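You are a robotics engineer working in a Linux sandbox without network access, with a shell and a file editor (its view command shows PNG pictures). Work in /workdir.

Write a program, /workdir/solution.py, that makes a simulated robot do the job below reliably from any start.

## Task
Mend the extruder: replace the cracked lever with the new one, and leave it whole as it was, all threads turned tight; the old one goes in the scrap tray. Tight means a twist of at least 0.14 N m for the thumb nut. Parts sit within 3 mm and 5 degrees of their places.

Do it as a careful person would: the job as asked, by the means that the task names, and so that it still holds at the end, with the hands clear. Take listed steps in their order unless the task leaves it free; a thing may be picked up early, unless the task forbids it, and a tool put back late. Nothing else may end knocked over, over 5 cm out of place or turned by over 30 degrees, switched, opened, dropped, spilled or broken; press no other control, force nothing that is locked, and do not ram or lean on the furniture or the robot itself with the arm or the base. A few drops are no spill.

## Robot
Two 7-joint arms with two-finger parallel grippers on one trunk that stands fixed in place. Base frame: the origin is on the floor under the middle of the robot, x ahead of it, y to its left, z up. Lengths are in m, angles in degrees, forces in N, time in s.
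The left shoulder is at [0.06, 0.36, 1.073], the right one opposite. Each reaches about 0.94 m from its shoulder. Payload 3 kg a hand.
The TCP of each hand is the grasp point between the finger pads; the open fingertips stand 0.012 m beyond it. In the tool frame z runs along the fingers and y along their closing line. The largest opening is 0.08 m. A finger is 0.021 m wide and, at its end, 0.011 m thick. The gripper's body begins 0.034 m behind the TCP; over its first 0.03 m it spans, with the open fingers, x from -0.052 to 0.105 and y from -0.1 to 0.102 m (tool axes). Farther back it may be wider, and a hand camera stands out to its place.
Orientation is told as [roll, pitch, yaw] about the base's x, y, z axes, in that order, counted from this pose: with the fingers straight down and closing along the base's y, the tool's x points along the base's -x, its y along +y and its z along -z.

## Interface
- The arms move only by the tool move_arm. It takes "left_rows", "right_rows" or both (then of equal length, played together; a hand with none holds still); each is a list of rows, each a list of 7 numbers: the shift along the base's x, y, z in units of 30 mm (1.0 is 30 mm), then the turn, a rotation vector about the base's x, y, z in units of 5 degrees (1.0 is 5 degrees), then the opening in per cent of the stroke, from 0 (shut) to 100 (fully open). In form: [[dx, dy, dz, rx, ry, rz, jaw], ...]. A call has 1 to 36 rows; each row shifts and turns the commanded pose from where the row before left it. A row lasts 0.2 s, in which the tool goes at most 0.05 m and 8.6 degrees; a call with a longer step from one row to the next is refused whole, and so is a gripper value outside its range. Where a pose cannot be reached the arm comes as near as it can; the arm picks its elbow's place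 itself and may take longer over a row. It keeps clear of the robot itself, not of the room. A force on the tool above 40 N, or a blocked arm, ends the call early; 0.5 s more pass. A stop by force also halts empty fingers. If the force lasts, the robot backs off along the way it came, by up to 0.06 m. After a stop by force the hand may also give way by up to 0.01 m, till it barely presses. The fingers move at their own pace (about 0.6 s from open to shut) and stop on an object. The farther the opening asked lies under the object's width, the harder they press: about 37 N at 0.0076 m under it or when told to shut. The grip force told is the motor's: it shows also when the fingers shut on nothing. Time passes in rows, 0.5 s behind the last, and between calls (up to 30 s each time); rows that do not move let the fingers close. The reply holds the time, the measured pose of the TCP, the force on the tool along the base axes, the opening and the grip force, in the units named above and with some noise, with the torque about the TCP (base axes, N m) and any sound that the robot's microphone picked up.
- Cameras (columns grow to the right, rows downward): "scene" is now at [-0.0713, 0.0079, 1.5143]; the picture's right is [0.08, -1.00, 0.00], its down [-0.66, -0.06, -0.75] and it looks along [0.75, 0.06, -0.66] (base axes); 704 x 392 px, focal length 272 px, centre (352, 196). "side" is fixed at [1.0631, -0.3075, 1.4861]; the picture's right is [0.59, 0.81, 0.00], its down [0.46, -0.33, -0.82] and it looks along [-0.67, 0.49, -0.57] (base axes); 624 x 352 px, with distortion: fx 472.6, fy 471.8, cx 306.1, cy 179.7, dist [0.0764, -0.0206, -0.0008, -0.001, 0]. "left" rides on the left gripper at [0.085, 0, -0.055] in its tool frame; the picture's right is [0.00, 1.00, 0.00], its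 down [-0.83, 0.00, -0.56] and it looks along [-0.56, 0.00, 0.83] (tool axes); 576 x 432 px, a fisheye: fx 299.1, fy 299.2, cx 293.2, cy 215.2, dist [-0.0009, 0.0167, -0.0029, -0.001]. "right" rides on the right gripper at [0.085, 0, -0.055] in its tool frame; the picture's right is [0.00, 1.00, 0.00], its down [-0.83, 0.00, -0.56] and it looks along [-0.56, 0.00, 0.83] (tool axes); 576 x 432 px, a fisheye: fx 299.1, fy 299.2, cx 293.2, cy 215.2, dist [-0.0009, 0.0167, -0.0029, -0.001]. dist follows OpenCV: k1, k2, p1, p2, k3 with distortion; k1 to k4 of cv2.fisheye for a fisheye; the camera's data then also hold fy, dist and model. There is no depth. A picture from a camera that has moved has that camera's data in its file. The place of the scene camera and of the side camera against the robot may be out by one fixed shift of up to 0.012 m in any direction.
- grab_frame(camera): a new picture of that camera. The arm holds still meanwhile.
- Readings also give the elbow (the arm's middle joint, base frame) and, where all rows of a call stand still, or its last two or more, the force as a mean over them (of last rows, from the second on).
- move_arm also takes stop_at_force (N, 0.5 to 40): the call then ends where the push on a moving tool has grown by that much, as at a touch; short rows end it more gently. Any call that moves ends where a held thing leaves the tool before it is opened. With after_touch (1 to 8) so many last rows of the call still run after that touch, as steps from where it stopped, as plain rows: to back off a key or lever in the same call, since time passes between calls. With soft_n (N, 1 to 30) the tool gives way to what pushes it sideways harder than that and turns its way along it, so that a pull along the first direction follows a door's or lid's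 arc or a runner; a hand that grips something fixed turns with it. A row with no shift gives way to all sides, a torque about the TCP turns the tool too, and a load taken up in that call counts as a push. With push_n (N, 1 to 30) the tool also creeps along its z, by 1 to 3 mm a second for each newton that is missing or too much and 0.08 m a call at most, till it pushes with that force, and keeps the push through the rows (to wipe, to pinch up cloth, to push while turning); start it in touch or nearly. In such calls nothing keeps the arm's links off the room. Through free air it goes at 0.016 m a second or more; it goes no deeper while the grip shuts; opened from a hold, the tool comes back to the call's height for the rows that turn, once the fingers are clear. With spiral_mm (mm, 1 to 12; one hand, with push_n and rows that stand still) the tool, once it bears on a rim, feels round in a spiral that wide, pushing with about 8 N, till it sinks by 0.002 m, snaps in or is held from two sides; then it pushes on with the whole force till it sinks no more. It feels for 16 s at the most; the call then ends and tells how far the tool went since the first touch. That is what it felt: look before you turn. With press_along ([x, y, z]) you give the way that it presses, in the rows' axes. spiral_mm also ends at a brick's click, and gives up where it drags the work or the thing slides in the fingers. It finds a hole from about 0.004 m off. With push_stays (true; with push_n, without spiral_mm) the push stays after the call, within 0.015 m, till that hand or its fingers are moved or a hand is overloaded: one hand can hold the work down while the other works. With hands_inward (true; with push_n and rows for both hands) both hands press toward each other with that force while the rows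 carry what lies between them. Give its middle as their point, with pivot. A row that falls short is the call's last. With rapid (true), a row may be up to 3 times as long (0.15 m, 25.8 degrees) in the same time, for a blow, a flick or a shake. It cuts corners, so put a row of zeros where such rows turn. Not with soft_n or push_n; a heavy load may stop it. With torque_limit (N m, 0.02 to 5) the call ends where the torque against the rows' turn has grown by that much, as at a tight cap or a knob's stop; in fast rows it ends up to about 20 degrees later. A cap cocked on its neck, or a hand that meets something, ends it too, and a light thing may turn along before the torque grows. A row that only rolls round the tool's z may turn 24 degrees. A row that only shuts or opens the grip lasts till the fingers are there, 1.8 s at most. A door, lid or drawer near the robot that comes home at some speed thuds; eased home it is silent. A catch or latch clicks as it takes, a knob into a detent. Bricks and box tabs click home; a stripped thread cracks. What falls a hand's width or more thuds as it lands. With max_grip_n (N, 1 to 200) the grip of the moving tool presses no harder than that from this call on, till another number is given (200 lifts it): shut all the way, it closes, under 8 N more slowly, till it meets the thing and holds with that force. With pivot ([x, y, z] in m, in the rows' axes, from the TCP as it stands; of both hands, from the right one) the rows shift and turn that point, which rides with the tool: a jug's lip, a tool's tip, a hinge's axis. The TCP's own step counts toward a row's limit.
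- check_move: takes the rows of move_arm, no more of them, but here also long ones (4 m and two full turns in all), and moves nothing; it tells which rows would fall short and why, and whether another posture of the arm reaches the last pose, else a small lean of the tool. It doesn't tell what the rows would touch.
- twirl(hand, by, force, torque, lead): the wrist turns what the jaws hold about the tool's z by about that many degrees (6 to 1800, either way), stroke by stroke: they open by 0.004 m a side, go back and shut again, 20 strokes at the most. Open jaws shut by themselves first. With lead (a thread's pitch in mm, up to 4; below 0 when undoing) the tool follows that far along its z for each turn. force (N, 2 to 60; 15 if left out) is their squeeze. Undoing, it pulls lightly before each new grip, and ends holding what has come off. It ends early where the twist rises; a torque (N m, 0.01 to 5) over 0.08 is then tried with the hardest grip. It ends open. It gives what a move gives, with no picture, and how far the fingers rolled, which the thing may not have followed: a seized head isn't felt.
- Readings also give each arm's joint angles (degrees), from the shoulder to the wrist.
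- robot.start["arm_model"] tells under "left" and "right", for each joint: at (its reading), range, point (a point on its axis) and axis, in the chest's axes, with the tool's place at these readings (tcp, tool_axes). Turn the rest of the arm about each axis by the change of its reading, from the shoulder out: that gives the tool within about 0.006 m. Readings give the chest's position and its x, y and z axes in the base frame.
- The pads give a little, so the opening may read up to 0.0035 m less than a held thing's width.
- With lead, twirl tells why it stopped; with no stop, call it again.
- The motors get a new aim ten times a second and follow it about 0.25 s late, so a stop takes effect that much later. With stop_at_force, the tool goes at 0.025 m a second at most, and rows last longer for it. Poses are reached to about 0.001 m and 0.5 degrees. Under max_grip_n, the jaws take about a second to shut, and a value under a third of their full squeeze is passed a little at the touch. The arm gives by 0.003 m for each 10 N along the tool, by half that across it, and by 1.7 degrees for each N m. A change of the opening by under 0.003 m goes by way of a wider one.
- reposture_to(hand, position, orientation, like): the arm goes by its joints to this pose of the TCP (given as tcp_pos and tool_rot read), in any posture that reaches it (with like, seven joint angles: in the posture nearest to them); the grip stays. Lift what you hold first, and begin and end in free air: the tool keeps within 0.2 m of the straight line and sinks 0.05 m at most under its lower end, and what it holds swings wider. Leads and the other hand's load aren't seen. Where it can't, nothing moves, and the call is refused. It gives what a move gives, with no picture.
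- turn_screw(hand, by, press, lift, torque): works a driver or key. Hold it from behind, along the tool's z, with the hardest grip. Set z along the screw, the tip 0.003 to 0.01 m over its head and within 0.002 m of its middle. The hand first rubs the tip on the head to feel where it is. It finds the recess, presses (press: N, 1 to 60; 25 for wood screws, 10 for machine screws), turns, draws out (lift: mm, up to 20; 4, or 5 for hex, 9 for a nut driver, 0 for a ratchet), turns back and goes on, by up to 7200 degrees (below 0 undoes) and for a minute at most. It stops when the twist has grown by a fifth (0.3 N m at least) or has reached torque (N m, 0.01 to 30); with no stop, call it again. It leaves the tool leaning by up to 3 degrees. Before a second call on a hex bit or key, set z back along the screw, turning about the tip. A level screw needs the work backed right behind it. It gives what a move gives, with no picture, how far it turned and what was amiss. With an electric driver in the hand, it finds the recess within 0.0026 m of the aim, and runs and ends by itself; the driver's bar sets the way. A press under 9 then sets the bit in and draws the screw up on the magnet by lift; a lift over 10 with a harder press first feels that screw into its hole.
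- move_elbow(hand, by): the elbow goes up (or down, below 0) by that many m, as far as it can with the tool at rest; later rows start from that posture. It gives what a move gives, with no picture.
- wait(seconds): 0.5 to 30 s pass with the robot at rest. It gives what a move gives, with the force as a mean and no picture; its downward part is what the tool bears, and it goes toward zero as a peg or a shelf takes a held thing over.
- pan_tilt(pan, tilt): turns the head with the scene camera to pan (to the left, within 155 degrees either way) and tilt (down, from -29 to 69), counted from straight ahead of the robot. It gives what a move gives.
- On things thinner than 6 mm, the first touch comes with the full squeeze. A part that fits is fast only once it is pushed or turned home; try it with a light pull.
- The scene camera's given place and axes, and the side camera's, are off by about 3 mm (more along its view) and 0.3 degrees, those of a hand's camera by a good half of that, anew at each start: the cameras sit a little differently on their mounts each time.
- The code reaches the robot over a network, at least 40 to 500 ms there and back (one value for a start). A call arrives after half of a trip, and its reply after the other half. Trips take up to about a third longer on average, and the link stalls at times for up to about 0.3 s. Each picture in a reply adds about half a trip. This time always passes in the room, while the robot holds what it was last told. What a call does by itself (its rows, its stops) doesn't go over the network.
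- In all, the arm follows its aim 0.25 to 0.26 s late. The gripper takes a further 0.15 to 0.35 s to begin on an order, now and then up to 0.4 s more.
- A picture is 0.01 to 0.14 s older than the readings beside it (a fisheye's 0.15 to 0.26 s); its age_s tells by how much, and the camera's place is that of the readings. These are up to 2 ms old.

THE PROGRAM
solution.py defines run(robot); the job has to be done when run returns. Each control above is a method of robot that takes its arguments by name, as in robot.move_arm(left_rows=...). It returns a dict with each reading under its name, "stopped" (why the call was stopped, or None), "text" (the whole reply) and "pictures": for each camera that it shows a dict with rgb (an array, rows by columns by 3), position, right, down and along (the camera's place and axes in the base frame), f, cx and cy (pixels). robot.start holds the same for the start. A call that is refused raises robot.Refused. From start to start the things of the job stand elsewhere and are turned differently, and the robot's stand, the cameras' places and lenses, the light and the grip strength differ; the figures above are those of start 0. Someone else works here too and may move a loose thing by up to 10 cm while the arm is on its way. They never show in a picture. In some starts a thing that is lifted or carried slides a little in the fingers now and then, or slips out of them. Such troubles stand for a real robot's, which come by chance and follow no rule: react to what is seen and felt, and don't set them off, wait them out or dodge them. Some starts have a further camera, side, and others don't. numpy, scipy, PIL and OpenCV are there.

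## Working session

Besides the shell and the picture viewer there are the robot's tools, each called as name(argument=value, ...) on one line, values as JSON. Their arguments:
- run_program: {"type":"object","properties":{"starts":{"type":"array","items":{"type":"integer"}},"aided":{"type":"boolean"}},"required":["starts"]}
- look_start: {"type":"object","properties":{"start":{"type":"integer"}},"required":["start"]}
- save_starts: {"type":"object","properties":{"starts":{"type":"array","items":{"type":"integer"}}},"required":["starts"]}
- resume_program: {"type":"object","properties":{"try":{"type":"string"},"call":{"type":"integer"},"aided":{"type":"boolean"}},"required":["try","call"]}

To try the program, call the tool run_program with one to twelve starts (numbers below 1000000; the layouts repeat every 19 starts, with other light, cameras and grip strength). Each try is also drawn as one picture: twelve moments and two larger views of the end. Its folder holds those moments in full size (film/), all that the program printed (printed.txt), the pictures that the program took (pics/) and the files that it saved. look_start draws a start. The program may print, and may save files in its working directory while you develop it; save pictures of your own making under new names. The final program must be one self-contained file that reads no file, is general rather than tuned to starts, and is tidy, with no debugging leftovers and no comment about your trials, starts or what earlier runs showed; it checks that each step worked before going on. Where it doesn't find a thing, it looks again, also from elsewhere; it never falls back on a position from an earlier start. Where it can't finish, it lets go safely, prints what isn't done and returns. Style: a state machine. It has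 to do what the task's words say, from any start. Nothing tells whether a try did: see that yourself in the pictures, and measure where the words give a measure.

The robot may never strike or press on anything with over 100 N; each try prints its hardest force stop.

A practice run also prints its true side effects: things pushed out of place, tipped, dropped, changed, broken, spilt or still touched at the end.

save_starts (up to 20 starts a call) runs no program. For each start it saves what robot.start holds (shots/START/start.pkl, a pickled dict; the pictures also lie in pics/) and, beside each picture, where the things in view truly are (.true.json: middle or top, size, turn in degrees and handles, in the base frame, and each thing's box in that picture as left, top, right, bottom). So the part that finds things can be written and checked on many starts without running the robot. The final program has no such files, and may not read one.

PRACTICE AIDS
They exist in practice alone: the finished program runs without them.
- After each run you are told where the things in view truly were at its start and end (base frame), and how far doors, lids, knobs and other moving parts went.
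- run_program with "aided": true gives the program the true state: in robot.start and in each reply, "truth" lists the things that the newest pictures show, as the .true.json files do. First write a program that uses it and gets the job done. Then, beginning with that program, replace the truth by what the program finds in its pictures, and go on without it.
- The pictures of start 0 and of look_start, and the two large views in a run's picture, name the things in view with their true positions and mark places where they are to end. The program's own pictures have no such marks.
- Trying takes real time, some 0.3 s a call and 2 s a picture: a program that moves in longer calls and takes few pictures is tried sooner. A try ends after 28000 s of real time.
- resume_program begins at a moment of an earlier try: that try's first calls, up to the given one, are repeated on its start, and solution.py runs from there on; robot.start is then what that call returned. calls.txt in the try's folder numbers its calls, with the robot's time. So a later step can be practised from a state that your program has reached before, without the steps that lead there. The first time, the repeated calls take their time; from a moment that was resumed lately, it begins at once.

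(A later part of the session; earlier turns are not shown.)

```bash
cd /workdir && cat src/30_vision*
```

```text
# ---------------------------------------------------------------------------
# Pictures
# ---------------------------------------------------------------------------

class Picture:
    """One picture with its camera and the share of each colour at each pixel."""

    def __init__(self, data, arm=None):
        self.data, self.arm = data, arm
        self.rgb = data["rgb"].astype(np.float32)
        self.told = np.eye(4)
        self.told[:3] = np.c_[data["right"], data["down"], data["along"], data["position"]]
        self.told[:3, :3] = Rotation.from_matrix(self.told[:3, :3]).as_matrix()
        self.valid = np.ones(self.rgb.shape[:2], np.float32)
        if arm:
            self.tool, self.fingers = arm.tool, finger_shape(round(arm.gap / MM))
            self.valid = self._clear_of_hand()
        self.share = self._colours()

    @property
    def camera(self):
        return self.told @ self.arm.mount if self.arm else self.told

    def _clear_of_hand(self):
        rows, columns = np.indices(self.rgb.shape[:2])
        across, down = columns - self.data["cx"], rows - self.data["cy"]
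        in_lens = np.hypot(across, down) < 305
        above_body = rows < 410 - 0.00075 * across ** 2
        return (in_lens & above_body).astype(np.float32)

    def _colours(self):
        """Colours are told against that of the wooden bench."""
        level = np.log(cv2.GaussianBlur(self.rgb, (0, 0), 0.7) + 8)
        red, blue = level[..., 0] - level[..., 1], level[..., 2] - level[..., 1]
        wood = np.array([0.1, -0.27])
        if self.arm:
            wood += np.median(red[422:, 250:330]), np.median(blue[422:, 250:330])
        for width in (0.2, 0.14):
            near = (np.hypot(red - wood[0], blue - wood[1]) < width) & (level[..., 1] > 4.7) & (self.valid > 0)
            if near.mean() > 0.02:
                wood = np.array([np.median(red[near]), np.median(blue[near])])
        red, blue = (red - wood[0]).astype(np.float32), (blue - wood[1]).astype(np.float32)
        self.chroma = red, blue
        return {
            "green": ramp(-red, 0.2, 0.36) * ramp(-blue, -0.12, 0.02),
            "orange": ramp(red, 0.14, 0.24) * ramp(-blue, 0.03, 0.15) * ramp(-red, -0.75, -0.6),
            "yellow": ramp(-blue, 0.3, 0.48) * ramp(-np.abs(red), -0.24, -0.14),
            "red": ramp(red, 0.3, 0.48) * ramp(blue, -0.1, 0.03),
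            "grey": ramp(blue, 0.06, 0.16) * ramp(-np.abs(red + 0.08), -0.2, -0.12),
            "wood": ramp(-np.abs(red - 0.02), -0.18, -0.12) * ramp(-np.abs(blue + 0.06), -0.24, -0.18),
        }

    def pixels(self, rays):
        """Where rays, given in the camera's axes, fall in the picture."""
        data = self.data
        x, y, z = np.moveaxis(rays, -1, 0)
        k = data.get("dist")
        if data.get("model") == "fisheye":
            radius = np.hypot(x, y) + 1e-12
            angle = np.minimum(np.arctan2(radius, z), 1.4)
            square = angle * angle
            scale = angle * (1 + square * (k[0] + square * (k[1] + square * (k[2] + square * k[3])))) / radius
        else:
            scale = 1 / np.maximum(z, 1e-6)
        return np.stack([data["cx"] + data["f"] * x * scale, data["cy"] + data.get("fy", data["f"]) * y * scale], -1)

    def sample(self, layer, rays):
        """A layer of the picture along a two-dimensional array of rays."""
        spots = np.clip(self.pixels(rays), -9, 9999).astype(np.float32)
        return cv2.remap(layer, spots[..., 0], spots[..., 1], cv2.INTER_LINEAR)

    def first_hits(self, rays, scene):
        """For rays in the camera's axes: the first piece that each meets, or None."""
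        if self.arm:
            scene = scene + [(self.fingers, self.tool)]
        pieces, lengths = [None], [np.full(len(rays), 99.0)]
        for shape, place in scene:
            camera = inverse(place) @ self.camera
            local = rays @ camera[:3, :3].T
            pieces += shape
            lengths += [piece.entry(camera[:3, 3], local) for piece in shape]
        return pieces, np.argmin(lengths, 0)


# ---------------------------------------------------------------------------
# Fitting shapes to the edges in pictures
# ---------------------------------------------------------------------------

PIXEL = 1 / 299.0
EDGE_WEIGHT = 0.5
EDGE_BIAS = 0.15
Edges = collections.namedtuple("Edges", "points planes worth wanted")


def visible_edges(picture, shape, place, scene):
    """Outline and hole points of a shape that the picture should show.

    Yields the piece, whether they are a hole's, the points, their rays and the
    ways across the edge, out of the piece (both in the camera's axes).
    """
    view = inverse(picture.camera) @ place
    eye = inverse(view)[:3, 3]
    groups = []
    for piece in shape:
        if piece.colour:
            points, first, second = piece.edges
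            facing = [((eye - points) * face).sum(1) > 0 for face in (first, second)]
            on_end = facing[0] & (first[:, 2] != 0)
            shown = on_end if piece.colour == "grey" and on_end.any() else facing[0] != facing[1]
            outward = np.where(on_end[:, None], second, first + second)
            groups.append((piece, False, points[shown], np.cross(first, second)[shown], outward[shown]))
            if len(piece.holes) and on_end.any():
                points, inward = piece.rims(points[on_end][0, 2])
                groups.append((piece, True, points, np.cross(UP, inward), inward))
    for piece, is_hole, points, along, outward in groups:
        rays = unit(points - eye)
        across = unit(np.cross(along, rays))
        across *= np.sign((across * outward).sum(1, keepdims=True))
        rays, across = rays @ view[:3, :3].T, across @ view[:3, :3].T
        probes = rays + np.array([-2.5, -0.7, 0.7, 3.5])[:, None, None] * PIXEL * across
        pieces, hits = picture.first_hits(probes.reshape(-1, 3), scene)
        hits = hits.reshape(4, -1)
        alike = np.array([bool(other) and other.colour == piece.colour for other in pieces])[hits]
        own = np.array([other is piece for other in pieces])[hits]
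        if is_hole:
            keep = own.all(0)
        elif piece.colour == "grey":
            keep = own[:2].all(0)
        else:
            keep = own[1] & alike[0] & ~alike[2:].any(0)
        if keep.any():
            keep &= picture.sample(picture.valid, probes).min(0) > 0.99
        if keep.any():
            yield piece, is_hole, points[keep], rays[keep], across[keep]


def measure_edges(picture, shape, place, scene, reach):
    """Looks for each visible edge within `reach` pixels of where it should be.

    Gives the points that were found, for each the normal of the plane of sight
    in which it was seen and its worth, and the worth of all that were looked
    for. Small features are worth nearly as much as long outlines.
    """
    found, planes, worth, wanted = [np.zeros((0, 3))], [np.zeros((0, 3))], [], 0.0
    steps = np.arange(-2 * reach - 6, 2 * reach + 7) / 2
    middle = slice(6, -6)
    for piece, is_hole, points, rays, across in visible_edges(picture, shape, place, scene):
        line = rays[:, None] + steps[:, None] * PIXEL * across[:, None]
        colour = picture.sample(picture.rgb, line)
        slope = np.linalg.norm(np.roll(colour, 1, 1) - np.roll(colour, -1, 1), axis=2)
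        share = picture.sample(picture.share[piece.colour], line)
        light = colour.sum(2) + 30

        def inside(values):
            return (values[:, 1:-11] + values[:, 2:-10] + values[:, 3:-9]) / 3

        def outside(values):
            return (values[:, 9:-3] + values[:, 10:-2] + values[:, 11:-1]) / 3

        likely = inside(share) - outside(share)
        if is_hole or piece.colour == "grey":
            darker = ramp(1 - outside(light) / inside(light), 0.05, 0.3)
            likely = np.maximum(likely, darker * (1 if is_hole else inside(share)))
        peak = (slope[:, middle] >= slope[:, 5:-7]) & (slope[:, middle] > slope[:, 7:-5])
        score = peak * likely * np.sqrt(slope[:, middle]) / (1 + (steps[middle] / (reach + 1)) ** 2)
        best, row = score.argmax(1), np.arange(len(points))
        good = (likely[row, best] > 0.4) & (slope[row, best + 6] > 8) & peak[row, best]
        before, top, after = (slope[row, best + 6 + k] for k in (-1, 0, 1))
        shift = steps[best + 6] + 0.25 * (after - before) / np.maximum(2 * top - before - after, 1e-6)
        found.append(points[good])
        planes.append(unit(across - (shift * PIXEL)[:, None] * rays)[good])
        worth += [1 / (len(points) + 15)] * good.sum()
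        wanted += len(points) / (len(points) + 15)
    return Edges(np.vstack(found), np.vstack(planes), np.array(worth), wanted)


def misses(view, edges):
    """By how many pixels the points, seen under this view, miss their edges."""
    return (unit(apply(view, edges.points)) * edges.planes).sum(1) / PIXEL


def agreement(seen, errors):
    """From 0 to 1: how well the edges that were looked for are where they should be."""
    worth = np.concatenate([edges.worth for edges in seen])
    return float((worth / (1 + (errors / 1.3) ** 4)).sum() / max(sum(edges.wanted for edges in seen), 0.8))


def settle_values(residuals, values, softness):
    """Robust least squares; the values are scaled so that each has a prior of 0 +- 1."""
    for _ in range(5):
        base = residuals(values)
        slopes = np.array([(residuals(values + 1e-4 * step) - base) / 1e-4 for step in np.eye(len(values))])
        weighted = slopes * (EDGE_WEIGHT / (1 + (base / softness) ** 2))
        values = values - np.linalg.solve(weighted @ slopes.T + np.eye(len(values)), weighted @ base + values)
    return values


def fit(pictures, shape, guess, scene, spread, axes=None, reaches=(8, 4, 2, 2)):
    """Moves a shape onto its edges in the pictures.

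    `spread` tells how far off the guess may be: three shifts in mm and three
    turns in degrees, along and about `axes`. Gives the place and the share of
    its edges that were found there.
    """
    if axes is None:
        axes = flat(*apply(guess, middle_of(shape)))
    scale = np.array(spread, float) * ([MM] * 3 + [1] * 3)
    local, cameras = inverse(axes) @ guess, [inverse(picture.camera) for picture in pictures]

    def place_for(values):
        return axes @ pose(*(values[:6] * scale).reshape(2, 3)) @ local

    def residuals(values):
        place = place_for(values)
        errors = [misses(camera @ place, edges) for camera, edges in zip(cameras, seen)]
        return np.concatenate(errors) + values[6] * EDGE_BIAS

    values = np.zeros(7)
    for reach in reaches:
        place = place_for(values)
        seen = [measure_edges(picture, shape, place, scene + [(shape, place)], reach) for picture in pictures]
        values = settle_values(residuals, values, max(0.5, reach / 4))
    return place_for(values), agreement(seen, residuals(values))


def calibrate(arm, pictures, shape, guess, spread):
    """Finds how the arm's camera sits on its mount from several views of a level shape.

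    `spread` is that of the shape's guessed place, in mm. Gives its place and
    the share of its edges that were found there.
    """
    def mount_and_place(values):
        mount = pose(values[:3] * 2 * MM, values[3:6] * 0.3)
        return mount, guess @ flat(*values[6:9] * spread * MM, values[9] * spread * 0.6)

    def residuals(values):
        mount, place = mount_and_place(values)
        errors = [misses(inverse(picture.told @ mount) @ place, edges) for picture, edges in zip(pictures, seen)]
        return np.concatenate(errors) + values[10] * EDGE_BIAS

    values = np.zeros(11)
    arm.mount, place = mount_and_place(values)
    for reach in (12, 8, 4, 2, 2):
        seen = [measure_edges(picture, shape, place, [(shape, place)], reach) for picture in pictures]
        values = settle_values(residuals, values, max(0.5, reach / 4))
        arm.mount, place = mount_and_place(values)
    return place, agreement(seen, residuals(values))


# ---------------------------------------------------------------------------
# Finding things that lie anywhere
# ---------------------------------------------------------------------------

class Sheet:
    """A level square of cells onto which pictures and shapes are thrown."""

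    def __init__(self, middle, half, cell):
        self.cell, self.count = cell, 2 * round(half / cell) + 1
        self.corner = np.array(middle, float) - np.array([1, 1, 0]) * (self.count // 2) * cell

    def point(self, column, row):
        return self.corner + np.stack([column, row, np.zeros_like(row)], -1) * self.cell

    def cells(self, points):
        return (np.asarray(points)[..., :2] - self.corner[:2]) / self.cell

    def throw(self, picture, layer):
        rows, columns = np.indices((self.count, self.count))
        return picture.sample(layer * picture.valid, apply(inverse(picture.camera), self.point(columns, rows)))

    def sketch(self, eye, scene, colour=None):
        """Where the things show this colour (or show at all) when seen from the eye."""
        canvas = np.zeros((self.count, self.count), np.uint8)
        pieces = [(apply(place, piece.corners), piece) for shape, place in scene for piece in shape]
        for corners, piece in sorted(pieces, key=lambda entry: entry[0][:, 2].max()):
            stretch = (eye[2] - self.corner[2]) / np.maximum(eye[2] - corners[:, 2:], 0.005)
            outline = np.round(self.cells(eye + (corners - eye) * stretch) * 8).astype(np.int32)
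            cv2.fillConvexPoly(canvas, cv2.convexHull(outline), int(colour in (None, piece.colour)), shift=3)
        return canvas.astype(np.float32)

    def hidden(self, picture, scene):
        """The cells that known things or the fingers hide in this picture."""
        if picture.arm:
            scene = scene + [(picture.fingers, picture.tool)]
        return cv2.dilate(self.sketch(picture.camera[:3, 3], scene), np.ones((3, 3)))


def patches(picture, colour, sheet, area, scene, factor):
    """The middles of the patches of a colour whose area is within a factor of this one, the likeliest first."""
    seen = sheet.throw(picture, picture.share[colour]) * (1 - sheet.hidden(picture, scene))
    mask = cv2.morphologyEx((seen > 0.5).astype(np.uint8), cv2.MORPH_OPEN, np.ones((3, 3)))
    mask = cv2.morphologyEx(mask, cv2.MORPH_CLOSE, np.ones((3, 3)))
    _, _, stats, middles = cv2.connectedComponentsWithStats(mask)
    misfit = np.abs(np.log(stats[1:, cv2.CC_STAT_AREA] * sheet.cell ** 2 / area))
    return [sheet.point(*middles[1 + index]) for index in np.argsort(misfit) if misfit[index] < math.log(factor)]


def likely_places(picture, colour, shape, posture, patch, floor, yaws, scene, count):
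    """The places on the floor near a patch at which a shape in this posture best matches the colour."""
    radius = np.abs(apply(posture, corners_of([piece for piece in shape if piece.colour]))[:, :2]).max()
    inner, outer = (Sheet(patch, radius * share + 0.012, 0.001) for share in (1.4, 2.1))
    shown = outer.throw(picture, np.ones_like(picture.valid)) * (1 - outer.hidden(picture, scene))
    evidence = (2 * outer.throw(picture, picture.share[colour]) - 1) * shown
    found = []
    for yaw in yaws:
        place = flat(patch[0], patch[1], floor, yaw)
        drawn = inner.sketch(picture.camera[:3, 3], [(shape, place @ posture)], colour)
        scores = cv2.matchTemplate(evidence, drawn - 0.5 * (cv2.dilate(drawn, np.ones((7, 7))) - drawn), cv2.TM_CCORR)
        _, score, _, cell = cv2.minMaxLoc(scores)
        shift = (np.array(cell) - (outer.count - inner.count) / 2) * outer.cell
        found.append((score, flat(*shift, 0) @ place))
    best = []
    for _, place in sorted(found, key=lambda entry: -entry[0]):
        if len(best) < count and all(abs(wrap(yaw_of(place) - yaw_of(other))) > 15 for other in best):
            best.append(place)
    return [place @ posture for place in best]


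def extruder_in(picture):
    """The likeliest place of the closed extruder in a picture and its quality, on a bench of unknown height."""
    found = [(None, 0.0)]
    eye = picture.camera[:3, 3]
    for depth in np.geomspace(0.17, 0.5, 10):
        sheet = Sheet(eye - depth * UP, 1.8 * depth, 0.003)
        for patch in patches(picture, "green", sheet, 4700e-6, [], 1.3)[:2]:
            for guess in likely_places(picture, "green", EXTRUDER, np.eye(4), patch, patch[2] - 0.07,
                                       range(0, 360, 10), [], 1):
                for half_turn in (0, 180):
                    found.append(fit([picture], EXTRUDER, guess @ flat(0, 0, 0, half_turn), [],
                                     (20, 20, 20, 0, 0, 8), reaches=(4, 3, 2)))
    return max(found, key=lambda entry: entry[1])
```

```bash
cd /workdir && cat src/40_arm* src/50_bench*
```

```text
# ---------------------------------------------------------------------------
# Arms
# ---------------------------------------------------------------------------

STROKE = 0.08
ROW_SHIFT, ROW_TURN, MOST_ROWS = 0.03, 5.0, 36
STEEPEST_TURN, STEEPEST_ROLL = 8.2, 23.5
WRIST_MIDDLE, WRIST_SPAN = -57.0, 147.0
WRIST_BEHIND, WRIST_ASIDE, WRIST_REACH = 0.207, 0.088, 0.714


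class Setback(Exception):
    """A step did not work out."""


def lean_and_yaw(tool):
    """Splits a tool's orientation into a yaw with the fingers down and the lean that follows it."""
    axis = np.cross(-UP, tool[:3, 2])
    lean = unit(axis) * math.degrees(math.atan2(np.linalg.norm(axis), -tool[2, 2]))
    return lean, yaw_of(pose(turn=-lean) @ tool @ FINGERS_DOWN)


class Arm:
    """One arm with its gripper and its camera."""

    def __init__(self, robot, side):
        self.robot, self.side, self.reply = robot, side, robot.start
        self.sense = 1 if side == "left" else -1
        model = robot.start["arm_model"][side]
        self.shoulder = np.dot(model["point"][1], robot.start["chest axes"]) + robot.start["chest position"]
        self.wrist_range = model["range"][6]
        self.opening = STROKE
        self.mount, self.calibrated = np.eye(4), False

    def reading(self, name):
        return np.array(self.reply[f"{self.side}_{name}"], float)

    @property
    def tool(self):
        turn = Rotation.from_euler("xyz", self.reading("tool_rot"), degrees=True).as_rotvec(degrees=True)
        return pose(self.reading("tcp_pos"), turn) @ FINGERS_DOWN

    @property
    def gap(self):
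        return float(self.reading("finger_gap"))

    @property
    def wrist(self):
        return float(self.reading("joint angles")[6])

    def posture(self, tools):
        """For tool poses: the last joint's angle with the elbow up, and how far the arm is stretched."""
        along, ahead = tools[..., :3, 2], -tools[..., :3, 0]
        flange = tools[..., :3, 3] - WRIST_BEHIND * along - self.shoulder
        forearm = unit(flange * (1, 1, 0)) - 0.3 * UP
        radial = unit(forearm - (forearm * along).sum(-1, keepdims=True) * along)
        angle = np.degrees(np.arctan2((np.cross(ahead, radial) * along).sum(-1), (radial * ahead).sum(-1)))
        wrist = WRIST_MIDDLE + wrap(self.sense * angle - WRIST_MIDDLE)
        return wrist, np.linalg.norm(flange - WRIST_ASIDE * radial, axis=-1)

    def strain(self, tools):
        """How awkward tool poses are for this arm; infinite where it can't take them."""
        wrist, reach = self.posture(tools)
        wound = np.abs(wrist - WRIST_MIDDLE)
        cost = 0.5 * ramp(reach, 0.55, WRIST_REACH) + 2 * ramp(reach, 0.68, WRIST_REACH)
        cost = cost + 0.2 * wound / WRIST_SPAN + 2 * ramp(wound, WRIST_SPAN - 25, WRIST_SPAN)
        return np.where((reach < WRIST_REACH) & (wound < WRIST_SPAN) & (tools[..., 2, 2] < -0.6), cost, np.inf)

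    def within_reach(self, tool):
        """The tool pose, drawn towards the shoulder if the arm is too short for it."""
        excess = max(0, self.posture(tool)[1] - WRIST_REACH)
        return flat(*1.1 * excess * unit((self.shoulder - tool[:3, 3]) * (1, 1, 0))) @ tool

    def room(self, way):
        """How far the wrist can turn anticlockwise (way 1) or clockwise (way -1), seen from above."""
        low, high = self.wrist_range
        return high - 16 - self.wrist if way * self.sense > 0 else self.wrist - low - 20

    def play(self, poses, **options):
        """Moves by the steps from each pose to the next. True if something stopped the arm."""
        jaw = 100 * self.opening / STROKE
        rows = [np.r_[(end - start)[:3, 3] / ROW_SHIFT, turn_between(start, end) / ROW_TURN, jaw].tolist()
                for start, end in zip(poses, poses[1:])]
        for first in range(0, len(rows), MOST_ROWS):
            self.reply = self.robot.move_arm(**{f"{self.side}_rows": rows[first:first + MOST_ROWS]}, **options)
            if self.reply["stopped"]:
                return True
        return False

    def path_to(self, target, step):
        """A straight path that turns the way for which the wrist has room."""
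        start = self.tool
        (lean, yaw), (end_lean, end_yaw) = lean_and_yaw(start), lean_and_yaw(target)
        wrist, end_wrist = self.posture(start)[0], self.posture(target)[0]
        swing = wrap(end_yaw - yaw)
        if abs(wrap(end_wrist - wrist)) > 20:
            unwinding = self.sense * (end_wrist - self.wrist)
            swing = unwinding + wrap(swing - unwinding)
        shift = (target - start)[:3, 3]
        turn = abs(swing) + np.linalg.norm(end_lean - lean)
        count = max(1, math.ceil(np.linalg.norm(shift) / step), math.ceil(turn / STEEPEST_TURN))
        return [pose(start[:3, 3] + share * shift, lean + share * (end_lean - lean))
                @ flat(0, 0, 0, yaw + share * swing) @ FINGERS_DOWN for share in np.linspace(0, 1, count + 1)]

    def go(self, target, step=0.04, **options):
        """Goes to a pose through free air."""
        for _ in range(2):
            if self.play(self.path_to(target, step), **options):
                raise Setback(self.reply["stopped"])
            if np.linalg.norm((self.tool - target)[:3, 3]) < 5 * MM and angle_between(self.tool, target) < 2:
                return
        raise Setback(f"the {self.side} arm did not arrive")

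    def shift(self, vector, step=0.01, rest=0, **options):
        """Shifts the tool and stands still for `rest` rows. True if something stopped it."""
        count = max(1, math.ceil(np.linalg.norm(vector) / step))
        shares = np.r_[np.linspace(0, 1, count + 1), np.ones(rest)]
        return self.play([flat(*share * np.asarray(vector)) for share in shares], **options)

    def roll(self, angle, step=STEEPEST_ROLL, axis=None, rest=0, **options):
        """Turns about the upright through the TCP or another point. True if something stopped it."""
        start = self.tool
        axis = start[:3, 3] if axis is None else axis
        shares = np.r_[np.linspace(0, 1, max(1, math.ceil(abs(angle) / step)) + 1), np.ones(rest)]
        return self.play([about(axis, share * angle * UP) @ start for share in shares], **options)

    def align(self, point, over, within):
        """Brings a point that rides with the tool right over a point of the room."""
        for _ in range(4):
            error = (over - apply(self.tool, point)) * (1, 1, 0)
            if np.linalg.norm(error) < within:
                return
            self.shift(error, rest=1)

    def set_fingers(self, opening, squeeze=200):
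        self.opening = opening
        self.shift(np.zeros(3), max_grip_n=squeeze)

    def pull(self, height):
        """Rises a little and tells how hard something holds the tool back."""
        self.shift(height * UP, rest=3)
        return -float(self.reading("mean force")[2])

    def look(self):
        self.reply = self.robot.wait(seconds=0.5)
        return Picture(self.robot.grab_frame(camera=self.side)["pictures"][self.side], self)

    def raise_elbow(self):
        """Frees the wrist's range again if the elbow has sunk to the side."""
        if abs(wrap(self.wrist - self.posture(self.tool)[0])) > 16:
            self.reply = self.robot.move_elbow(hand=self.side, by=0.1)

    def park(self):
        self.raise_elbow()
        self.go(flat(*self.shoulder + (0.33, 0.04 * self.sense, 0.18)) @ FINGERS_DOWN)


# ---------------------------------------------------------------------------
# What is known of the bench
# ---------------------------------------------------------------------------

# A handle is a place to grip, in the part's axes and in mm: its middle, the closing line, the width
# along it, how far below the middle the fingertips may go, and how far closing may swing the part round.
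Handle = collections.namedtuple("Handle", "point across width depth cost swing", defaults=(0, 0))
X, Y = np.eye(3)[:2]

NUT_HANDLES = [Handle((0, 0, 6), (math.sin(turn), math.cos(turn), 0), 19.5, 4) for turn in np.arange(5) * np.pi / 5]
COVER_HANDLES = [Handle((0, 14, 11.4), Y, 11.6, 3.4), Handle((0, 14, 11.4), X, 35.6, 3.4, 4)]
LEVER_HANDLES = [Handle((along, 0, 6), across, width, 5, cost, swing)
                 for along, cost, swing in ((72.5, 0, 30), (78, 0.6, 15), (60, 0.3, 45), (50, 0.3, 60), (39, 0.3, 30))
                 for across, width in ((Y, 10.9), (UP, 12))]
LEVER_HANDLES += [Handle((21, -3.1, 6), Y, 17, 5, 2), Handle((0, 0, 6), Y, 14.6, 5, 3)]


class Part:
    """A loose thing: it rests somewhere, sits in its seat or is in a hand."""

    def __init__(self, name, shape, colour, area, handles=(), rolls=(0,), period=360, key=(0, 0, 0), entry=0):
        self.name, self.shape, self.colour, self.area = name, shape, colour, area * MM ** 2
        self.handles, self.rolls, self.period = handles, rolls, period
        self.key, self.entry = np.array(key) * MM, entry * MM
        self.middle = middle_of(shape)
        self.rest = self.seat = self.arm = self.held = self.width = None
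        self.lost, self.turned, self.tight = True, 0.0, False

    @property
    def place(self):
        return self.arm.tool @ self.held if self.arm else self.rest

    @property
    def centre(self):
        return apply(self.place, self.middle)

    def lies_at(self, place, seat=None):
        self.rest, self.seat, self.arm, self.lost = place, seat, None, False


class Bench:
    """The extruder, the loose things and the bare wood between them."""

    def __init__(self, extruder):
        self.nuts = [Part("thumb nut", NUT, "grey", 340, NUT_HANDLES, period=36, entry=5.5) for _ in STUDS]
        self.cover = Part("cover", COVER, "green", 4900, COVER_HANDLES, key=(0, STUDS[0][1], 0), entry=11.5)
        self.old_lever, self.new_lever = (
            Part(name, shape, shape[0].colour, 1200, LEVER_HANDLES, rolls=(0, 180, -90), entry=13)
            for name, shape in (("cracked lever", OLD_LEVER), ("new lever", NEW_LEVER)))
        self.tray = Part("scrap tray", TRAY, "red", 10000, period=180)
        self.parts = [*self.nuts, self.cover, self.old_lever, self.new_lever, self.tray]
        for part, seat in zip(self.parts, (*NUT_SEATS, COVER_SEAT, LEVER_SEAT)):
            part.seat = seat
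        self.put_extruder(extruder)
        self.map = Sheet(extruder[:3, 3], 0.3, 0.004)
        self.seen, self.bare = np.zeros((2, self.map.count, self.map.count))

    def put_extruder(self, place):
        self.extruder, self.level = place, place[2, 3]
        for part in self.parts:
            if part.seat:
                part.lies_at(self.seat_place(part.seat), part.seat)

    def seat_place(self, seat):
        return self.extruder @ flat(*np.array(seat) * MM)

    def in_seat(self, seat):
        return next((part for part in self.parts if part.seat == seat), None)

    def scene(self, *without):
        return [(FRAME, self.extruder)] + [(TRAY_WALLS if part is self.tray else part.shape, part.place)
                                           for part in self.parts if not part.lost and part not in without]

    def solid_points(self, *without):
        """Points on the edges of all that a hand could run into."""
        return np.vstack([apply(place, piece.edges[0]) for shape, place in self.scene(*without) for piece in shape])

    def floor_at(self, point):
        in_tray = not self.tray.lost and (np.abs(apply(inverse(self.tray.place), point)[:2]) < TRAY_HALF).all()
        return self.level + TRAY_FLOOR * in_tray

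    def candidates(self, part, picture):
        """The places at which a picture may show a part, with their qualities."""
        scene, found = self.scene(part), []
        sheet = Sheet((*picture.camera[:2, 3], self.level + 1.5 * part.middle[2]), 0.4, 0.002)
        yaws = np.linspace(0, part.period, max(4, part.period // 10), endpoint=False)
        for patch, roll in itertools.product(patches(picture, part.colour, sheet, part.area, scene, 3)[:5], part.rolls):
            floor = self.level if part is self.tray else self.floor_at(patch)
            for guess in likely_places(picture, part.colour, part.shape, lying(part.shape, roll), patch, floor, yaws, scene, 2):
                found.append(fit([picture], part.shape, guess, scene, (5, 5, 0.3, 0, 0, 8), reaches=(5, 3, 2)))
        return sorted(found, key=lambda entry: -entry[1])

    def note_wood(self, picture):
        rows, columns = np.indices(self.seen.shape)
        steep = unit(picture.camera[:3, 3] - self.map.point(columns, rows))[..., 2] > 0.5
        shown = steep * (1 - self.map.hidden(picture, self.scene()))
        self.seen += shown * self.map.throw(picture, np.ones_like(picture.valid))
        self.bare += shown * self.map.throw(picture, picture.share["wood"])

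    def rule_out(self, point):
        cv2.circle(self.bare, np.round(self.map.cells(point)).astype(int).tolist(), 6, 0, -1)

    def free_places(self, part, arms):
        """Places on bare wood where these arms may set a part down upright, with their costs."""
        taken = cv2.blur((self.bare < 0.7 * np.maximum(self.seen, 0.5)).astype(np.float32), (3, 3)) > 0.45
        taken[[0, -1]] = taken[:, [0, -1]] = True
        for shape, place in self.scene(part):
            outline = self.map.cells(apply(place, corners_of(shape)))
            taken |= cv2.fillConvexPoly(np.zeros_like(self.seen), cv2.convexHull(outline.round().astype(np.int32)), 1) > 0
        clearance = cv2.distanceTransform((~taken).astype(np.uint8), cv2.DIST_L2, 5) * self.map.cell
        spots = self.map.point(*np.indices(taken.shape)[:, ::4, ::4].reshape(2, -1))
        away = np.linalg.norm((spots - self.extruder[:3, 3])[:, :2], axis=1)
        stretch = np.min([np.linalg.norm((spots - arm.shoulder)[:, :2], axis=1) for arm in arms], 0)
        places = []
        for yaw in range(0, 360, 30):
            posture = flat(0, 0, 0, yaw) @ lying(part.shape, 0)
            outline = apply(posture, np.vstack([piece.edges[0][::9] for piece in part.shape]))
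            cells = self.map.cells(spots[:, None] + np.vstack([outline, outline / 2])).astype(np.float32)
            room = cv2.remap(clearance, cells[..., 0], cells[..., 1], cv2.INTER_LINEAR).min(1)
            costs = 10 * away + 4 * ramp(-room, -0.045, -0.012) + 5 * ramp(stretch, 0.7, 0.86)
            places += [(costs[index], flat(*spots[index, :2], self.level) @ posture)
                       for index in np.nonzero((room > 0.012) & (away > 0.08))[0]]
        places.sort(key=lambda entry: entry[0])
        return places[:400] + places[400::5]

    def places_in_tray(self):
        """Places for the cracked lever on the tray's floor, with their costs."""
        lever = self.old_lever
        roll = min(lever.rolls, key=lambda roll: -(lever.place[2, :3] @ pose(turn=(roll, 0, 0))[2, :3]))
        posture = lying(lever.shape[1:2], roll)
        posture[:3, 3] += 3.7 * MM * posture[:3, 0]
        return [(abs(turn) / 15, self.tray.place @ flat(0, aside * MM, TRAY_FLOOR, turn) @ half_turn @ posture)
                for half_turn in (np.eye(4), flat(0, 0, 0, 180))
                for turn, aside in ((0, 0), (-12, 7), (-12, -7), (12, 7), (12, -7), (-24, 10), (-24, -10), (24, 10), (24, -10))]

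    def in_tray(self, part):
        if part.arm or part.lost or self.tray.lost:
            return False
        corners = apply(inverse(self.tray.place) @ part.place, corners_of(part.shape))
        return bool((np.abs(corners[:, :2]) < TRAY_HALF).all())


# ---------------------------------------------------------------------------
# Choosing an arm, a grip and a place
# ---------------------------------------------------------------------------

HOVER, TRAVEL_HEIGHT = 0.028, 0.125
FINGERTIP = np.array([(x, y, 12) for x in (-10.5, 10.5) for y in (-1, 1)]) * MM

RELEASE = 6 * MM

# The hand may pitch about its closing line. Closing may also roll a lever a little.
PITCHES, SKEWS = (0, 8, -8, 15, -15, 22, -22, 30, -30, 38), (0, 10, -10)

# `tool` is the tool's pose in the part's axes as it closes, `held` the part's in the tool's once it has.
Grip = collections.namedtuple("Grip", "cost tool held width opening")
Move = collections.namedtuple("Move", "arm grip place")


def grips_of(part, up, askew):
    """The ways to take a part in whose axes this way is up."""
    grips, up = [], unit(np.array(up))
    for handle, side in itertools.product(part.handles, (1, -1)):
        across, point = side * np.array(handle.across), np.array(handle.point) * MM
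        if abs(across @ up) > 0.4:
            continue
        along = unit(across * (across @ up) - up)
        square = np.eye(4)
        square[:3] = np.c_[np.cross(across, along), across, along, point]
        askews = itertools.product(SKEWS, range(-handle.swing, handle.swing + 1, 15)) if askew else [(0, 0)]
        for (skew, swing), pitch in itertools.product(askews, PITCHES):
            pitched = square @ pose(turn=(0, pitch, 0))
            closing = about(point, skew * square[:3, 0] + swing * up) @ pitched
            slant = math.radians(abs(swing))
            opening = (handle.width + 21 * math.sin(slant)) / math.cos(slant) + 11 + abs(skew) / 3
            rise = up @ closing[:3, :3]
            lowest = (FINGERTIP * (1, opening / 2 + 13.5, 1) @ rise).min()
            backed = flat(0, 0, (lowest + handle.depth * MM) / -rise[2])
            camera_at_tail = part.handles is LEVER_HANDLES and square[0, 0] > 0
            cost = handle.cost + 0.8 * (abs(pitch) / 15) ** 1.2 + abs(skew) / 2 + abs(swing) / 10 + 0.5 * camera_at_tail
            grips.append(Grip(cost, closing @ backed, inverse(pitched @ backed), handle.width * MM, opening * MM))
    return grips


class Planner:
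    """Plans the moves of one part on the bench as it is now."""

    def __init__(self, bench, part, arms):
        """`arms` tells what it costs to use each arm."""
        self.bench, self.part, self.arms = bench, part, arms
        self.solid = bench.solid_points(part)

    def is_clear(self, shape, place, margin, lowest):
        points = apply(inverse(place), self.solid)
        return (apply(place, corners_of(shape))[:, 2].min() > self.bench.level + lowest
                and all(piece.distance(points).min() > margin for piece in shape))

    def hand_is_clear(self, tool, opening):
        return (self.is_clear(HAND_BODY, tool, 4 * MM, 6 * MM)
                and self.is_clear(finger_shape(round(opening / MM)), tool, 0.5 * MM, -3 * MM))

    def can_take(self, place, grip):
        swung = place @ grip.tool @ grip.held
        if not self.hand_is_clear(place @ grip.tool, grip.opening):
            return False
        if np.allclose(swung, place):
            return True
        own = apply(inverse(grip.tool), corners_of(self.part.shape))
        return (self.is_clear(self.part.shape, swung, 3 * MM, -np.inf)
                and all(finger.distance(own).min() > 1.5 * MM for finger in finger_shape(round(grip.opening / MM))))

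    def strain(self, arm, tools):
        """The strain at tool poses or at the hovering poses above them, whichever is worse."""
        return np.maximum(arm.strain(tools), arm.strain(raised(tools, HOVER)))

    def holds(self, start):
        """The arms and grips that could take the part at the start, with their costs; None is where it is now."""
        part = self.part
        if start is None and part.arm:
            return [(0, part.arm, Grip(0, None, part.held, part.width, None))]
        askew = start is None and part.handles is LEVER_HANDLES
        start = part.place if start is None else start
        grips, holds = grips_of(part, tuple(start[2, :3].round(2)), askew), []
        for arm, cost in self.arms.items() if grips else ():
            strains = self.strain(arm, start @ np.array([grip.tool for grip in grips]))
            holds += [(cost + grip.cost + strain, arm, grip) for grip, strain in zip(grips, strains) if strain < np.inf]
        return sorted(holds, key=lambda hold: hold[0])

    def moves(self, goals, start=None, most_lean=50):
        """The moves to any of the goals with their costs, the cheapest first."""
        places, extras = np.array([place for _, place in goals]), np.array([cost for cost, _ in goals])
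        taken_at, waiting, order = self.part.place if start is None else start, [], itertools.count()
        for cost, arm, grip in self.holds(start) + [(np.inf, None, None)] if goals else ():
            while waiting and waiting[0][0] <= cost + extras.min():
                total, _, move = heapq.heappop(waiting)
                if self.hand_is_clear(move.place @ inverse(move.grip.held), move.grip.width + RELEASE):
                    yield total, move
            if arm and (grip.tool is None or self.can_take(taken_at, grip)):
                tools = places @ inverse(grip.held)
                totals = cost + extras + self.strain(arm, tools)
                for index in np.nonzero((totals < np.inf) & (-tools[:, 2, 2] > math.cos(math.radians(most_lean))))[0]:
                    heapq.heappush(waiting, (totals[index], next(order), Move(arm, grip, places[index])))

    def direct(self, goals, start=None, most_lean=50):
        return next(self.moves(goals, start, most_lean), (np.inf, None))

    def stopover(self, goals, most_lean=50):
        """The best move to a free place from which the part can go on to a goal, with the cost of both."""
        best, tried = (np.inf, None), set()
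        arms = [self.part.arm] if self.part.arm else self.arms
        for total, move in self.moves(self.bench.free_places(self.part, arms)):
            if total >= best[0] or len(tried) >= (40 if best[1] else 200):
                break
            if move.place.tobytes() not in tried:
                tried.add(move.place.tobytes())
                total += self.direct(goals, move.place, most_lean)[0]
                best = min(best, (total, move), key=lambda entry: entry[0])
        return best
```

```bash
cd /workdir && cat src/60_worker*
```

```text
# ---------------------------------------------------------------------------
# Looking, taking, putting and turning
# ---------------------------------------------------------------------------

SURE = 0.58
GUARD, TOUCH = 6.0, 2.0
FEELING = np.vstack([np.zeros((2, 2)), disc(0, 0, 1 * MM, 6)[[0, 2, 4, 1, 3, 5]]])

# The views for calibrating: the wrist's angle, the tool's lean and the cover's distance beyond the TCP.
CLOSE_VIEWS = ((-160, (0, 0, 0), 0.058), (-105, (20, 0, 0), 0.08), (-50, (0, 20, 0), 0.07),
               (5, (-20, 0, 0), 0.08), (55, (0, 0, 0), 0.058))

NUT_GRIP, NUT_OPENING, LEAD, THREAD_LENGTH = 14 * MM, 25.5 * MM, 0.8 * MM, 3.3 * MM
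LONGEST_STROKE, RUNNING_SQUEEZE = 290, 18
SEATING_TWIST, WANTED_TWIST = 0.1, 0.24


class Worker:
    """The two arms at the bench. One works at a time while the other stands aside."""

    def __init__(self, robot):
        self.arms = [Arm(robot, side) for side in ("left", "right")]
        self.arm = self.bench = None
        self.failures = collections.Counter()

    @property
    def load(self):
        return next((part for part in self.bench.parts if part.arm), None) if self.bench else None

    # -- Getting about --------------------------------------------------------

    def use(self, arm):
        if arm is not self.arm:
            self.rise()
            for other in self.arms:
                if other is not arm:
                    other.park()
            self.arm = arm
        if self.bench and not arm.calibrated:
            self.calibrate()

    def arm_costs(self, part):
        if self.load:
            return {self.arm: 0}
        return {arm: 0.7 * (arm is not self.arm) + 0.7 * (not arm.calibrated) + self.failures[arm, part]
                for arm in self.arms}

    def clear_height(self, tool):
        """The TCP's height at which a hand so turned passes over the extruder with its load."""
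        hanging = apply(tool, corners_of(HAND_BODY + finger_shape(round(self.arm.opening / MM))))
        if self.load:
            hanging = np.vstack([hanging, apply(tool @ self.load.held, corners_of(self.load.shape))])
        return self.bench.level + TRAVEL_HEIGHT + max(0, tool[2, 3] - hanging[:, 2].min() - 0.02)

    def rise(self, height=0):
        if self.arm and self.bench:
            here = self.arm.tool
            missing = max(height, self.clear_height(here)) - here[2, 3]
            if missing > 4 * MM:
                self.arm.go(self.arm.within_reach(raised(here, missing)))

    def travel(self, target):
        """Goes up, across and down to a pose."""
        arm, height = self.arm, self.clear_height(target)
        if apart(arm.tool, target) > 0.012 or angle_between(arm.tool, target) > 12:
            self.rise(height)
            arm.raise_elbow()
            arm.go(arm.within_reach(raised(target, max(0, height - target[2, 3]))))
            if target[2, 3] >= height:
                return
        arm.go(target, step=0.015)

    # -- Looking --------------------------------------------------------------

    def viewpoint(self, arm, point, offset, lean=(0, 0, 0), wrist=None):
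        """The easiest tool pose that has a point at about this offset from the TCP, and its cost."""
        offsets = np.array(offset) - [(0, 0, 0), (0.06, 0, 0), (0.12, 0, 0)]
        tools = np.array([[flat(*point, yaw) @ FINGERS_DOWN @ pose(turn=lean) @ flat(*-offset)
                           for yaw in range(0, 360, 10)] for offset in offsets])
        costs = arm.strain(tools) + np.abs(arm.posture(tools)[0] - (arm.wrist if wrist is None else wrist)) / 90
        costs += [[0], [3], [6]]
        return costs.min(), tools.reshape(-1, 4, 4)[costs.argmin()]

    def view(self, point, offset, lean=(0, 0, 0), wrist=None):
        """A picture of a point by the working arm, or None if it can't get there."""
        cost, tool = self.viewpoint(self.arm, point, np.add(offset, (0, 0.07 * bool(self.load), 0)), lean, wrist)
        if cost == np.inf:
            return None
        if not self.load:
            self.arm.opening = STROKE
        self.travel(tool)
        return self.arm.look()

    def view_by_any_arm(self, point, offset, wrist=None):
        costs = self.arm_costs(None)
        self.use(min(costs, key=lambda arm: 3 * costs[arm] + self.viewpoint(arm, point, offset)[0]))
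        return self.view(point, offset, wrist=wrist)

    def calibrate(self):
        """Finds the working arm's camera mount, and the extruder's exact place, from views all round it."""
        arm, bench = self.arm, self.bench
        top = apply(bench.extruder, (0, 0, 0.07))
        views = CLOSE_VIEWS if arm.wrist < WRIST_MIDDLE else CLOSE_VIEWS[::-1]
        pictures = [self.view(top, (0.02, 0, distance), lean, wrist) for wrist, lean, distance in views]
        pictures = [picture for picture in pictures if picture]
        shape = FRAME + [piece.shifted(*part.seat) for part in bench.parts if part.seat for piece in part.shape]
        known = any(other.calibrated for other in self.arms)
        place, quality = calibrate(arm, pictures, shape, bench.extruder, 0.3 if known else 6) if pictures else (None, 0)
        if len(pictures) < 3 or quality < SURE:
            raise Setback(f"the {arm.side} camera does not show the extruder clearly")
        arm.calibrated = True
        bench.put_extruder(place)

    def survey(self):
        """Looks at the bench from three sides for the loose things and for bare wood."""
        bench = self.bench
        wrists = (-170, -57, 55) if self.arm.wrist < WRIST_MIDDLE else (55, -57, -170)
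        pictures = [self.view(bench.extruder[:3, 3], (-0.02, 0, 0.23), wrist=wrist) for wrist in wrists]
        pictures = [picture for picture in pictures if picture]
        for part in bench.parts:
            if part.lost:
                guesses = [place for picture in pictures for place, _ in bench.candidates(part, picture)[:2]]
                self.recognise(part, pictures, guesses)
        for picture in pictures:
            bench.note_wood(picture)

    def recognise(self, part, pictures, guesses, spread=(4, 4, 0.3, 0.3, 0.3, 5)):
        """Takes the best of the guesses as the part's place if the pictures bear it out."""
        fits = [fit(pictures, part.shape, guess, self.bench.scene(part), spread) for guess in guesses]
        place, quality = max(fits, key=lambda entry: entry[1], default=(None, 0))
        if quality > SURE:
            part.lies_at(place, part.seat)
        return quality > SURE

    def sight(self, part, picture):
        """Looks for a part where it was, then in all of a close picture. It is lost if it isn't there."""
        if not self.recognise(part, [picture], [part.place]):
            part.seat = None
            near = [place for place, _ in self.bench.candidates(part, picture) if apart(place, picture.camera) < 0.17]
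            part.lost = not self.recognise(part, [picture], near[:2])
        return not part.lost

    def hunt(self, part):
        """Looks for a lost part from place to place and checks each likely one from close by."""
        bench, refuted = self.bench, []
        last = bench.extruder[:3, 3] if part.rest is None else np.r_[part.centre[:2], bench.level]
        around = [apply(bench.extruder, (*spot, 0)) for spot in disc(0, 0, 0.17, 6)]
        for index, point in enumerate([last, last] + sorted(around, key=lambda spot: np.linalg.norm(spot - last))):
            wrist = WRIST_MIDDLE + math.copysign(100, WRIST_MIDDLE - self.arm.wrist) if index == 1 else None
            picture = self.view_by_any_arm(point, (0, 0, 0.2), wrist)
            for place, quality in bench.candidates(part, picture)[:3] if picture else ():
                if quality > 0.4 and all(apart(place, other) > 0.02 for other in refuted):
                    refuted.append(place)
                    part.rest = place
                    close = self.view_by_any_arm(part.centre, (0.04, 0, 0.125))
                    if close and self.sight(part, close):
                        return
        raise Setback(f"the {part.name} is nowhere to be seen")

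    def check_hold(self, part):
        """Feels and looks how a part sits in the fingers. Gives the picture."""
        arm = self.arm
        picture = arm.look()
        if not self.holds(part.width):
            raise Setback(f"the {part.name} has slipped out")

        def fitted(slide, spread):
            return fit([picture], part.shape, arm.tool @ slide @ part.held, self.bench.scene(part), spread,
                       arm.tool, (10, 6, 3, 2, 2))

        place, quality = fitted(np.eye(4), (3, 0.3, 0.5, 0.3, 0.5, 0.5))
        for pitch in (0, 10, -10, 25, -25, 45, -45):
            slid, better = fitted(pose(turn=(0, pitch, 0)), (4, 0.3, 4, 0.5, 6, 0.7))
            if better > quality + 0.15:
                place, quality = slid, better
            if quality > SURE:
                break
        if quality > 0.4:
            part.held = inverse(arm.tool) @ place
        return picture

    # -- Taking and putting ---------------------------------------------------

    def holds(self, width):
        return -2.8 * MM < self.arm.gap - width < 1.8 * MM

    def take(self, part, move):
        """Looks at a part from just above and lifts it, unless it no longer lies as planned."""
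        self.use(move.arm)
        arm, grip, planned = self.arm, move.grip, part.place
        arm.opening = grip.opening
        self.travel(raised(planned @ grip.tool, HOVER))
        if not self.sight(part, arm.look()):
            return
        target = part.place @ grip.tool
        if apart(target, planned @ grip.tool) > 6 * MM or angle_between(planned, part.place) > 10:
            return
        if apart(target, arm.tool) > 1.5 * MM or angle_between(target, arm.tool) > 2:
            arm.go(raised(target, HOVER))
        arm.go(target, step=0.005, stop_at_force=GUARD)
        arm.align((0, 0, 0), target[:3, 3], 0.6 * MM)
        ahead, _, below = apply(inverse(arm.tool), target[:3, 3])
        arm.set_fingers(0)
        if not self.holds(grip.width):
            arm.set_fingers(grip.opening)
            raise Setback(f"the fingers missed the {part.name}")
        seat, part.seat = part.seat, None
        part.arm, part.held, part.width = arm, flat(ahead, 0, below) @ grip.held, grip.width
        if arm.shift(0.02 * UP, step=0.003 if seat else 0.005, stop_at_force=2 * GUARD):
            if self.holds(part.width):
                arm.shift((target[2, 3] - arm.tool[2, 3]) * UP, step=0.002, stop_at_force=GUARD)
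                self.let_go(part, part.place, seat)
            raise Setback(f"the {part.name} did not come up")

    def let_go(self, part, place, seat=None):
        """Opens the fingers and rises to where the camera shows the part well."""
        self.arm.set_fingers(part.width + RELEASE)
        part.lies_at(place, seat)
        self.arm.shift(HOVER * UP, step=0.008)

    def hover(self, part, place, height):
        """Carries a part to above a place and looks at it there. Gives no picture if it has slid by much."""
        planned = part.held
        self.travel(raised(place, height) @ inverse(planned))
        picture = self.check_hold(part)
        slid = np.linalg.norm((inverse(planned) - inverse(part.held))[:3, 3])
        return picture if slid < 2.5 * MM and angle_between(planned, part.held) < 4 else None

    def put(self, part, place):
        """Sets a hovering part down and sees that it lies there."""
        arm = self.arm
        touched = arm.play(arm.path_to(raised(place, 5 * MM) @ inverse(part.held), 0.004), stop_at_force=TOUCH)
        touched = touched or arm.shift(-0.01 * UP, step=1.2 * MM, stop_at_force=TOUCH)
        if not self.holds(part.width):
            raise Setback(f"the {part.name} has slipped out")
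        if not touched or part.place[2, 3] - place[2, 3] > 5 * MM:
            self.bench.rule_out(part.centre)
            raise Setback(f"the {part.name} does not come to rest there")
        self.let_go(part, flat(*(part.place - place)[:2, 3], 0) @ place)
        self.sight(part, arm.look())

    def height_over(self, part, place):
        return (apply(part.place, part.key) - apply(place, part.key))[2]

    def lower_onto(self, part, place, depth):
        """Centres a part just over its pins and lowers it till it is that near its place or gets no further."""
        arm, height = self.arm, np.inf
        arm.go(raised(place, part.entry + 3 * MM) @ inverse(part.held), step=0.004, stop_at_force=GUARD)
        arm.align(apply(part.held, part.key), apply(place, part.key), 0.3 * MM)
        while True:
            before, height = height, self.height_over(part, place)
            if height < depth or before - height < 0.7 * MM:
                return
            if not arm.shift(-(height + 1.5 * MM) * UP, step=1.2 * MM, stop_at_force=TOUCH):
                return

    def insert(self, part, seat):
        """Feels a hovering part onto its pins, lets go and sees that it sits."""
        place = self.bench.seat_place(seat)
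        for x, y in FEELING:
            self.lower_onto(part, flat(x, y, 0) @ place, 1.2 * MM)
            self.check_hold(part)
            if self.height_over(part, place) < 3.5 * MM:
                self.let_go(part, place, seat)
                return self.confirm_seated(part, [self.arm.look()])
            self.arm.shift((part.entry + 4 * MM - self.height_over(part, place)) * UP, step=0.004)
        raise Setback(f"the {part.name} does not go onto its pins")

    def confirm_seated(self, part, pictures):
        place = self.bench.seat_place(part.seat) @ flat(0, 0, 0, yaw_of(part.place) - yaw_of(self.bench.extruder))
        found, quality = fit(pictures, part.shape, place, self.bench.scene(part), (2, 2, 2, 2, 2, 3))
        off = np.linalg.norm(apply(found, part.middle) - apply(place, part.middle))
        if quality < SURE - 0.1 or off > 2.5 * MM or lean_of(found) > 4:
            part.lies_at(found)
            raise Setback(f"the {part.name} is not in its seat")

    # -- Turning nuts ---------------------------------------------------------

    def reach_for_nut(self, nut, way):
        """Brings the open fingers round a nut on its stud, square to its flats and wound up for a stroke."""
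        seat = self.bench.seat_place(nut.seat)
        tools = nut.place @ np.array([flat(0, 0, NUT_GRIP, yaw) for yaw in range(0, 360, 36)]) @ FINGERS_DOWN
        costs = self.arm_costs(nut)
        self.use(min(costs, key=lambda arm: costs[arm] + np.sort(arm.strain(raised(tools, 0.04)))[3]))
        arm = self.arm
        tool = tools[np.argmin(arm.strain(tools) + way * arm.sense * arm.posture(tools)[0] / 50)]
        tool[:2, 3] = seat[:2, 3]
        arm.opening = NUT_OPENING + 2 * MM
        self.travel(raised(tool, 0.018))
        arm.align((0, 0, 0), seat[:3, 3], 1 * MM)
        arm.go(tool, step=0.005, stop_at_force=GUARD)

    def regrip(self, nut, way, squeeze=200, stroke=LONGEST_STROKE):
        """Opens, winds back by whole flats till there is room for a stroke, and grips the nut again."""
        arm = self.arm
        if arm.opening < NUT_OPENING:
            arm.set_fingers(NUT_OPENING)
        flats = min(arm.room(-way) // 36, math.ceil((stroke - arm.room(way)) / 36))
        if flats > 0 and arm.roll(-way * 36 * flats):
            raise Setback(arm.reply["stopped"])
        risen = np.clip(nut.turned / 360 * LEAD, 0, THREAD_LENGTH)
        error = self.bench.seat_place(nut.seat)[:3, 3] + (NUT_GRIP + risen) * UP - arm.tool[:3, 3]
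        if np.linalg.norm(error) > 0.8 * MM:
            arm.shift(error)
        arm.set_fingers(0, squeeze)
        if not self.holds(NUT_HANDLES[0].width * MM):
            arm.set_fingers(NUT_OPENING)
            raise Setback("the fingers missed the thumb nut")

    def stroke(self, nut, way, **options):
        """Turns a nut as far as the wrist goes. True if something stopped it."""
        before = self.arm.wrist
        stopped = self.arm.roll(way * min(self.arm.room(way), LONGEST_STROKE), **options)
        nut.turned += way * abs(self.arm.wrist - before)
        return stopped

    def unscrew(self, nut):
        """Turns a nut under a light pull till it comes off its stud."""
        self.reach_for_nut(nut, 1)
        arm, seat = self.arm, self.bench.seat_place(nut.seat)
        for _ in range(10):
            self.regrip(nut, 1)
            grip_height = arm.tool[2, 3] - seat[2, 3] - min(nut.turned / 360 * LEAD, THREAD_LENGTH)
            arm.shift(1.5 * MM * UP)
            self.stroke(nut, 1, rest=3)
            pulled = 1.5 * MM
            if arm.reply["stopped"] or arm.reading("mean force")[2] > -2:
                pulled += 3 * MM
                if arm.pull(3 * MM) < 2.5:
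                    break
            arm.shift((0.6 * MM - pulled) * UP)
        else:
            arm.set_fingers(NUT_OPENING)
            raise Setback("the thumb nut does not come off")
        nut.seat, nut.tight, nut.arm, nut.width = None, False, arm, NUT_HANDLES[0].width * MM
        nut.held = inverse(flat(0, 0, grip_height) @ FINGERS_DOWN)
        arm.shift(0.012 * UP, step=0.004)

    def start_thread(self, nut, seat):
        """Turns a hovering nut onto a stud till the thread holds against a pull."""
        arm, axis = self.arm, self.bench.seat_place(seat)[:3, 3]
        for x, y in FEELING:
            arm.roll(arm.room(1), STEEPEST_TURN, nut.place[:3, 3])
            self.lower_onto(nut, flat(*axis + (x, y, 0), yaw_of(nut.place)), THREAD_LENGTH + 1 * MM)
            arm.shift(-0.8 * MM * UP)
            nut.turned = THREAD_LENGTH / LEAD * 360
            self.stroke(nut, -1, step=STEEPEST_TURN, axis=nut.place[:3, 3], torque_limit=2 * SEATING_TWIST)
            if arm.pull(2.5 * MM) > 2.5:
                arm.shift(-2 * MM * UP)
                arm.set_fingers(NUT_OPENING)
                nut.lies_at(flat(*axis, yaw_of(nut.place)), seat)
                return
            arm.shift(0.008 * UP)
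            self.check_hold(nut)
        raise Setback("the thumb nut does not take its thread")

    def twist_home(self, nut):
        """Turns a nut on in small steps with the hardest grip. True once two steps in a row took enough twist."""
        self.regrip(nut, -1, stroke=90)
        twists = [0]
        while len(twists) < 9:
            self.arm.roll(-7)
            twists.append(self.arm.reading("torque")[2])
            if np.mean(twists[-2:]) >= WANTED_TWIST and min(twists[-2:]) > SEATING_TWIST:
                return True
        return False

    def tighten(self, nut):
        """Runs a nut down with a light grip till it meets its seat, then twists it home."""
        arm = self.arm
        if apart(arm.tool, nut.place) > 2 * MM or arm.tool[2, 3] - nut.place[2, 3] > 0.02 or arm.tool[2, 2] > -0.9997:
            self.reach_for_nut(nut, -1)
            arm = self.arm
        for _ in range(10):
            self.regrip(nut, -1, RUNNING_SQUEEZE)
            if self.stroke(nut, -1, torque_limit=SEATING_TWIST) and self.twist_home(nut):
                nut.tight, nut.turned = True, 0
                break
        nut.rest = flat(*nut.rest[:3, 3], lean_and_yaw(arm.tool)[1])
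        arm.set_fingers(NUT_OPENING)
        arm.shift(HOVER * UP, step=0.008)
        if not nut.tight:
            raise Setback("the thumb nut does not get tight")
```

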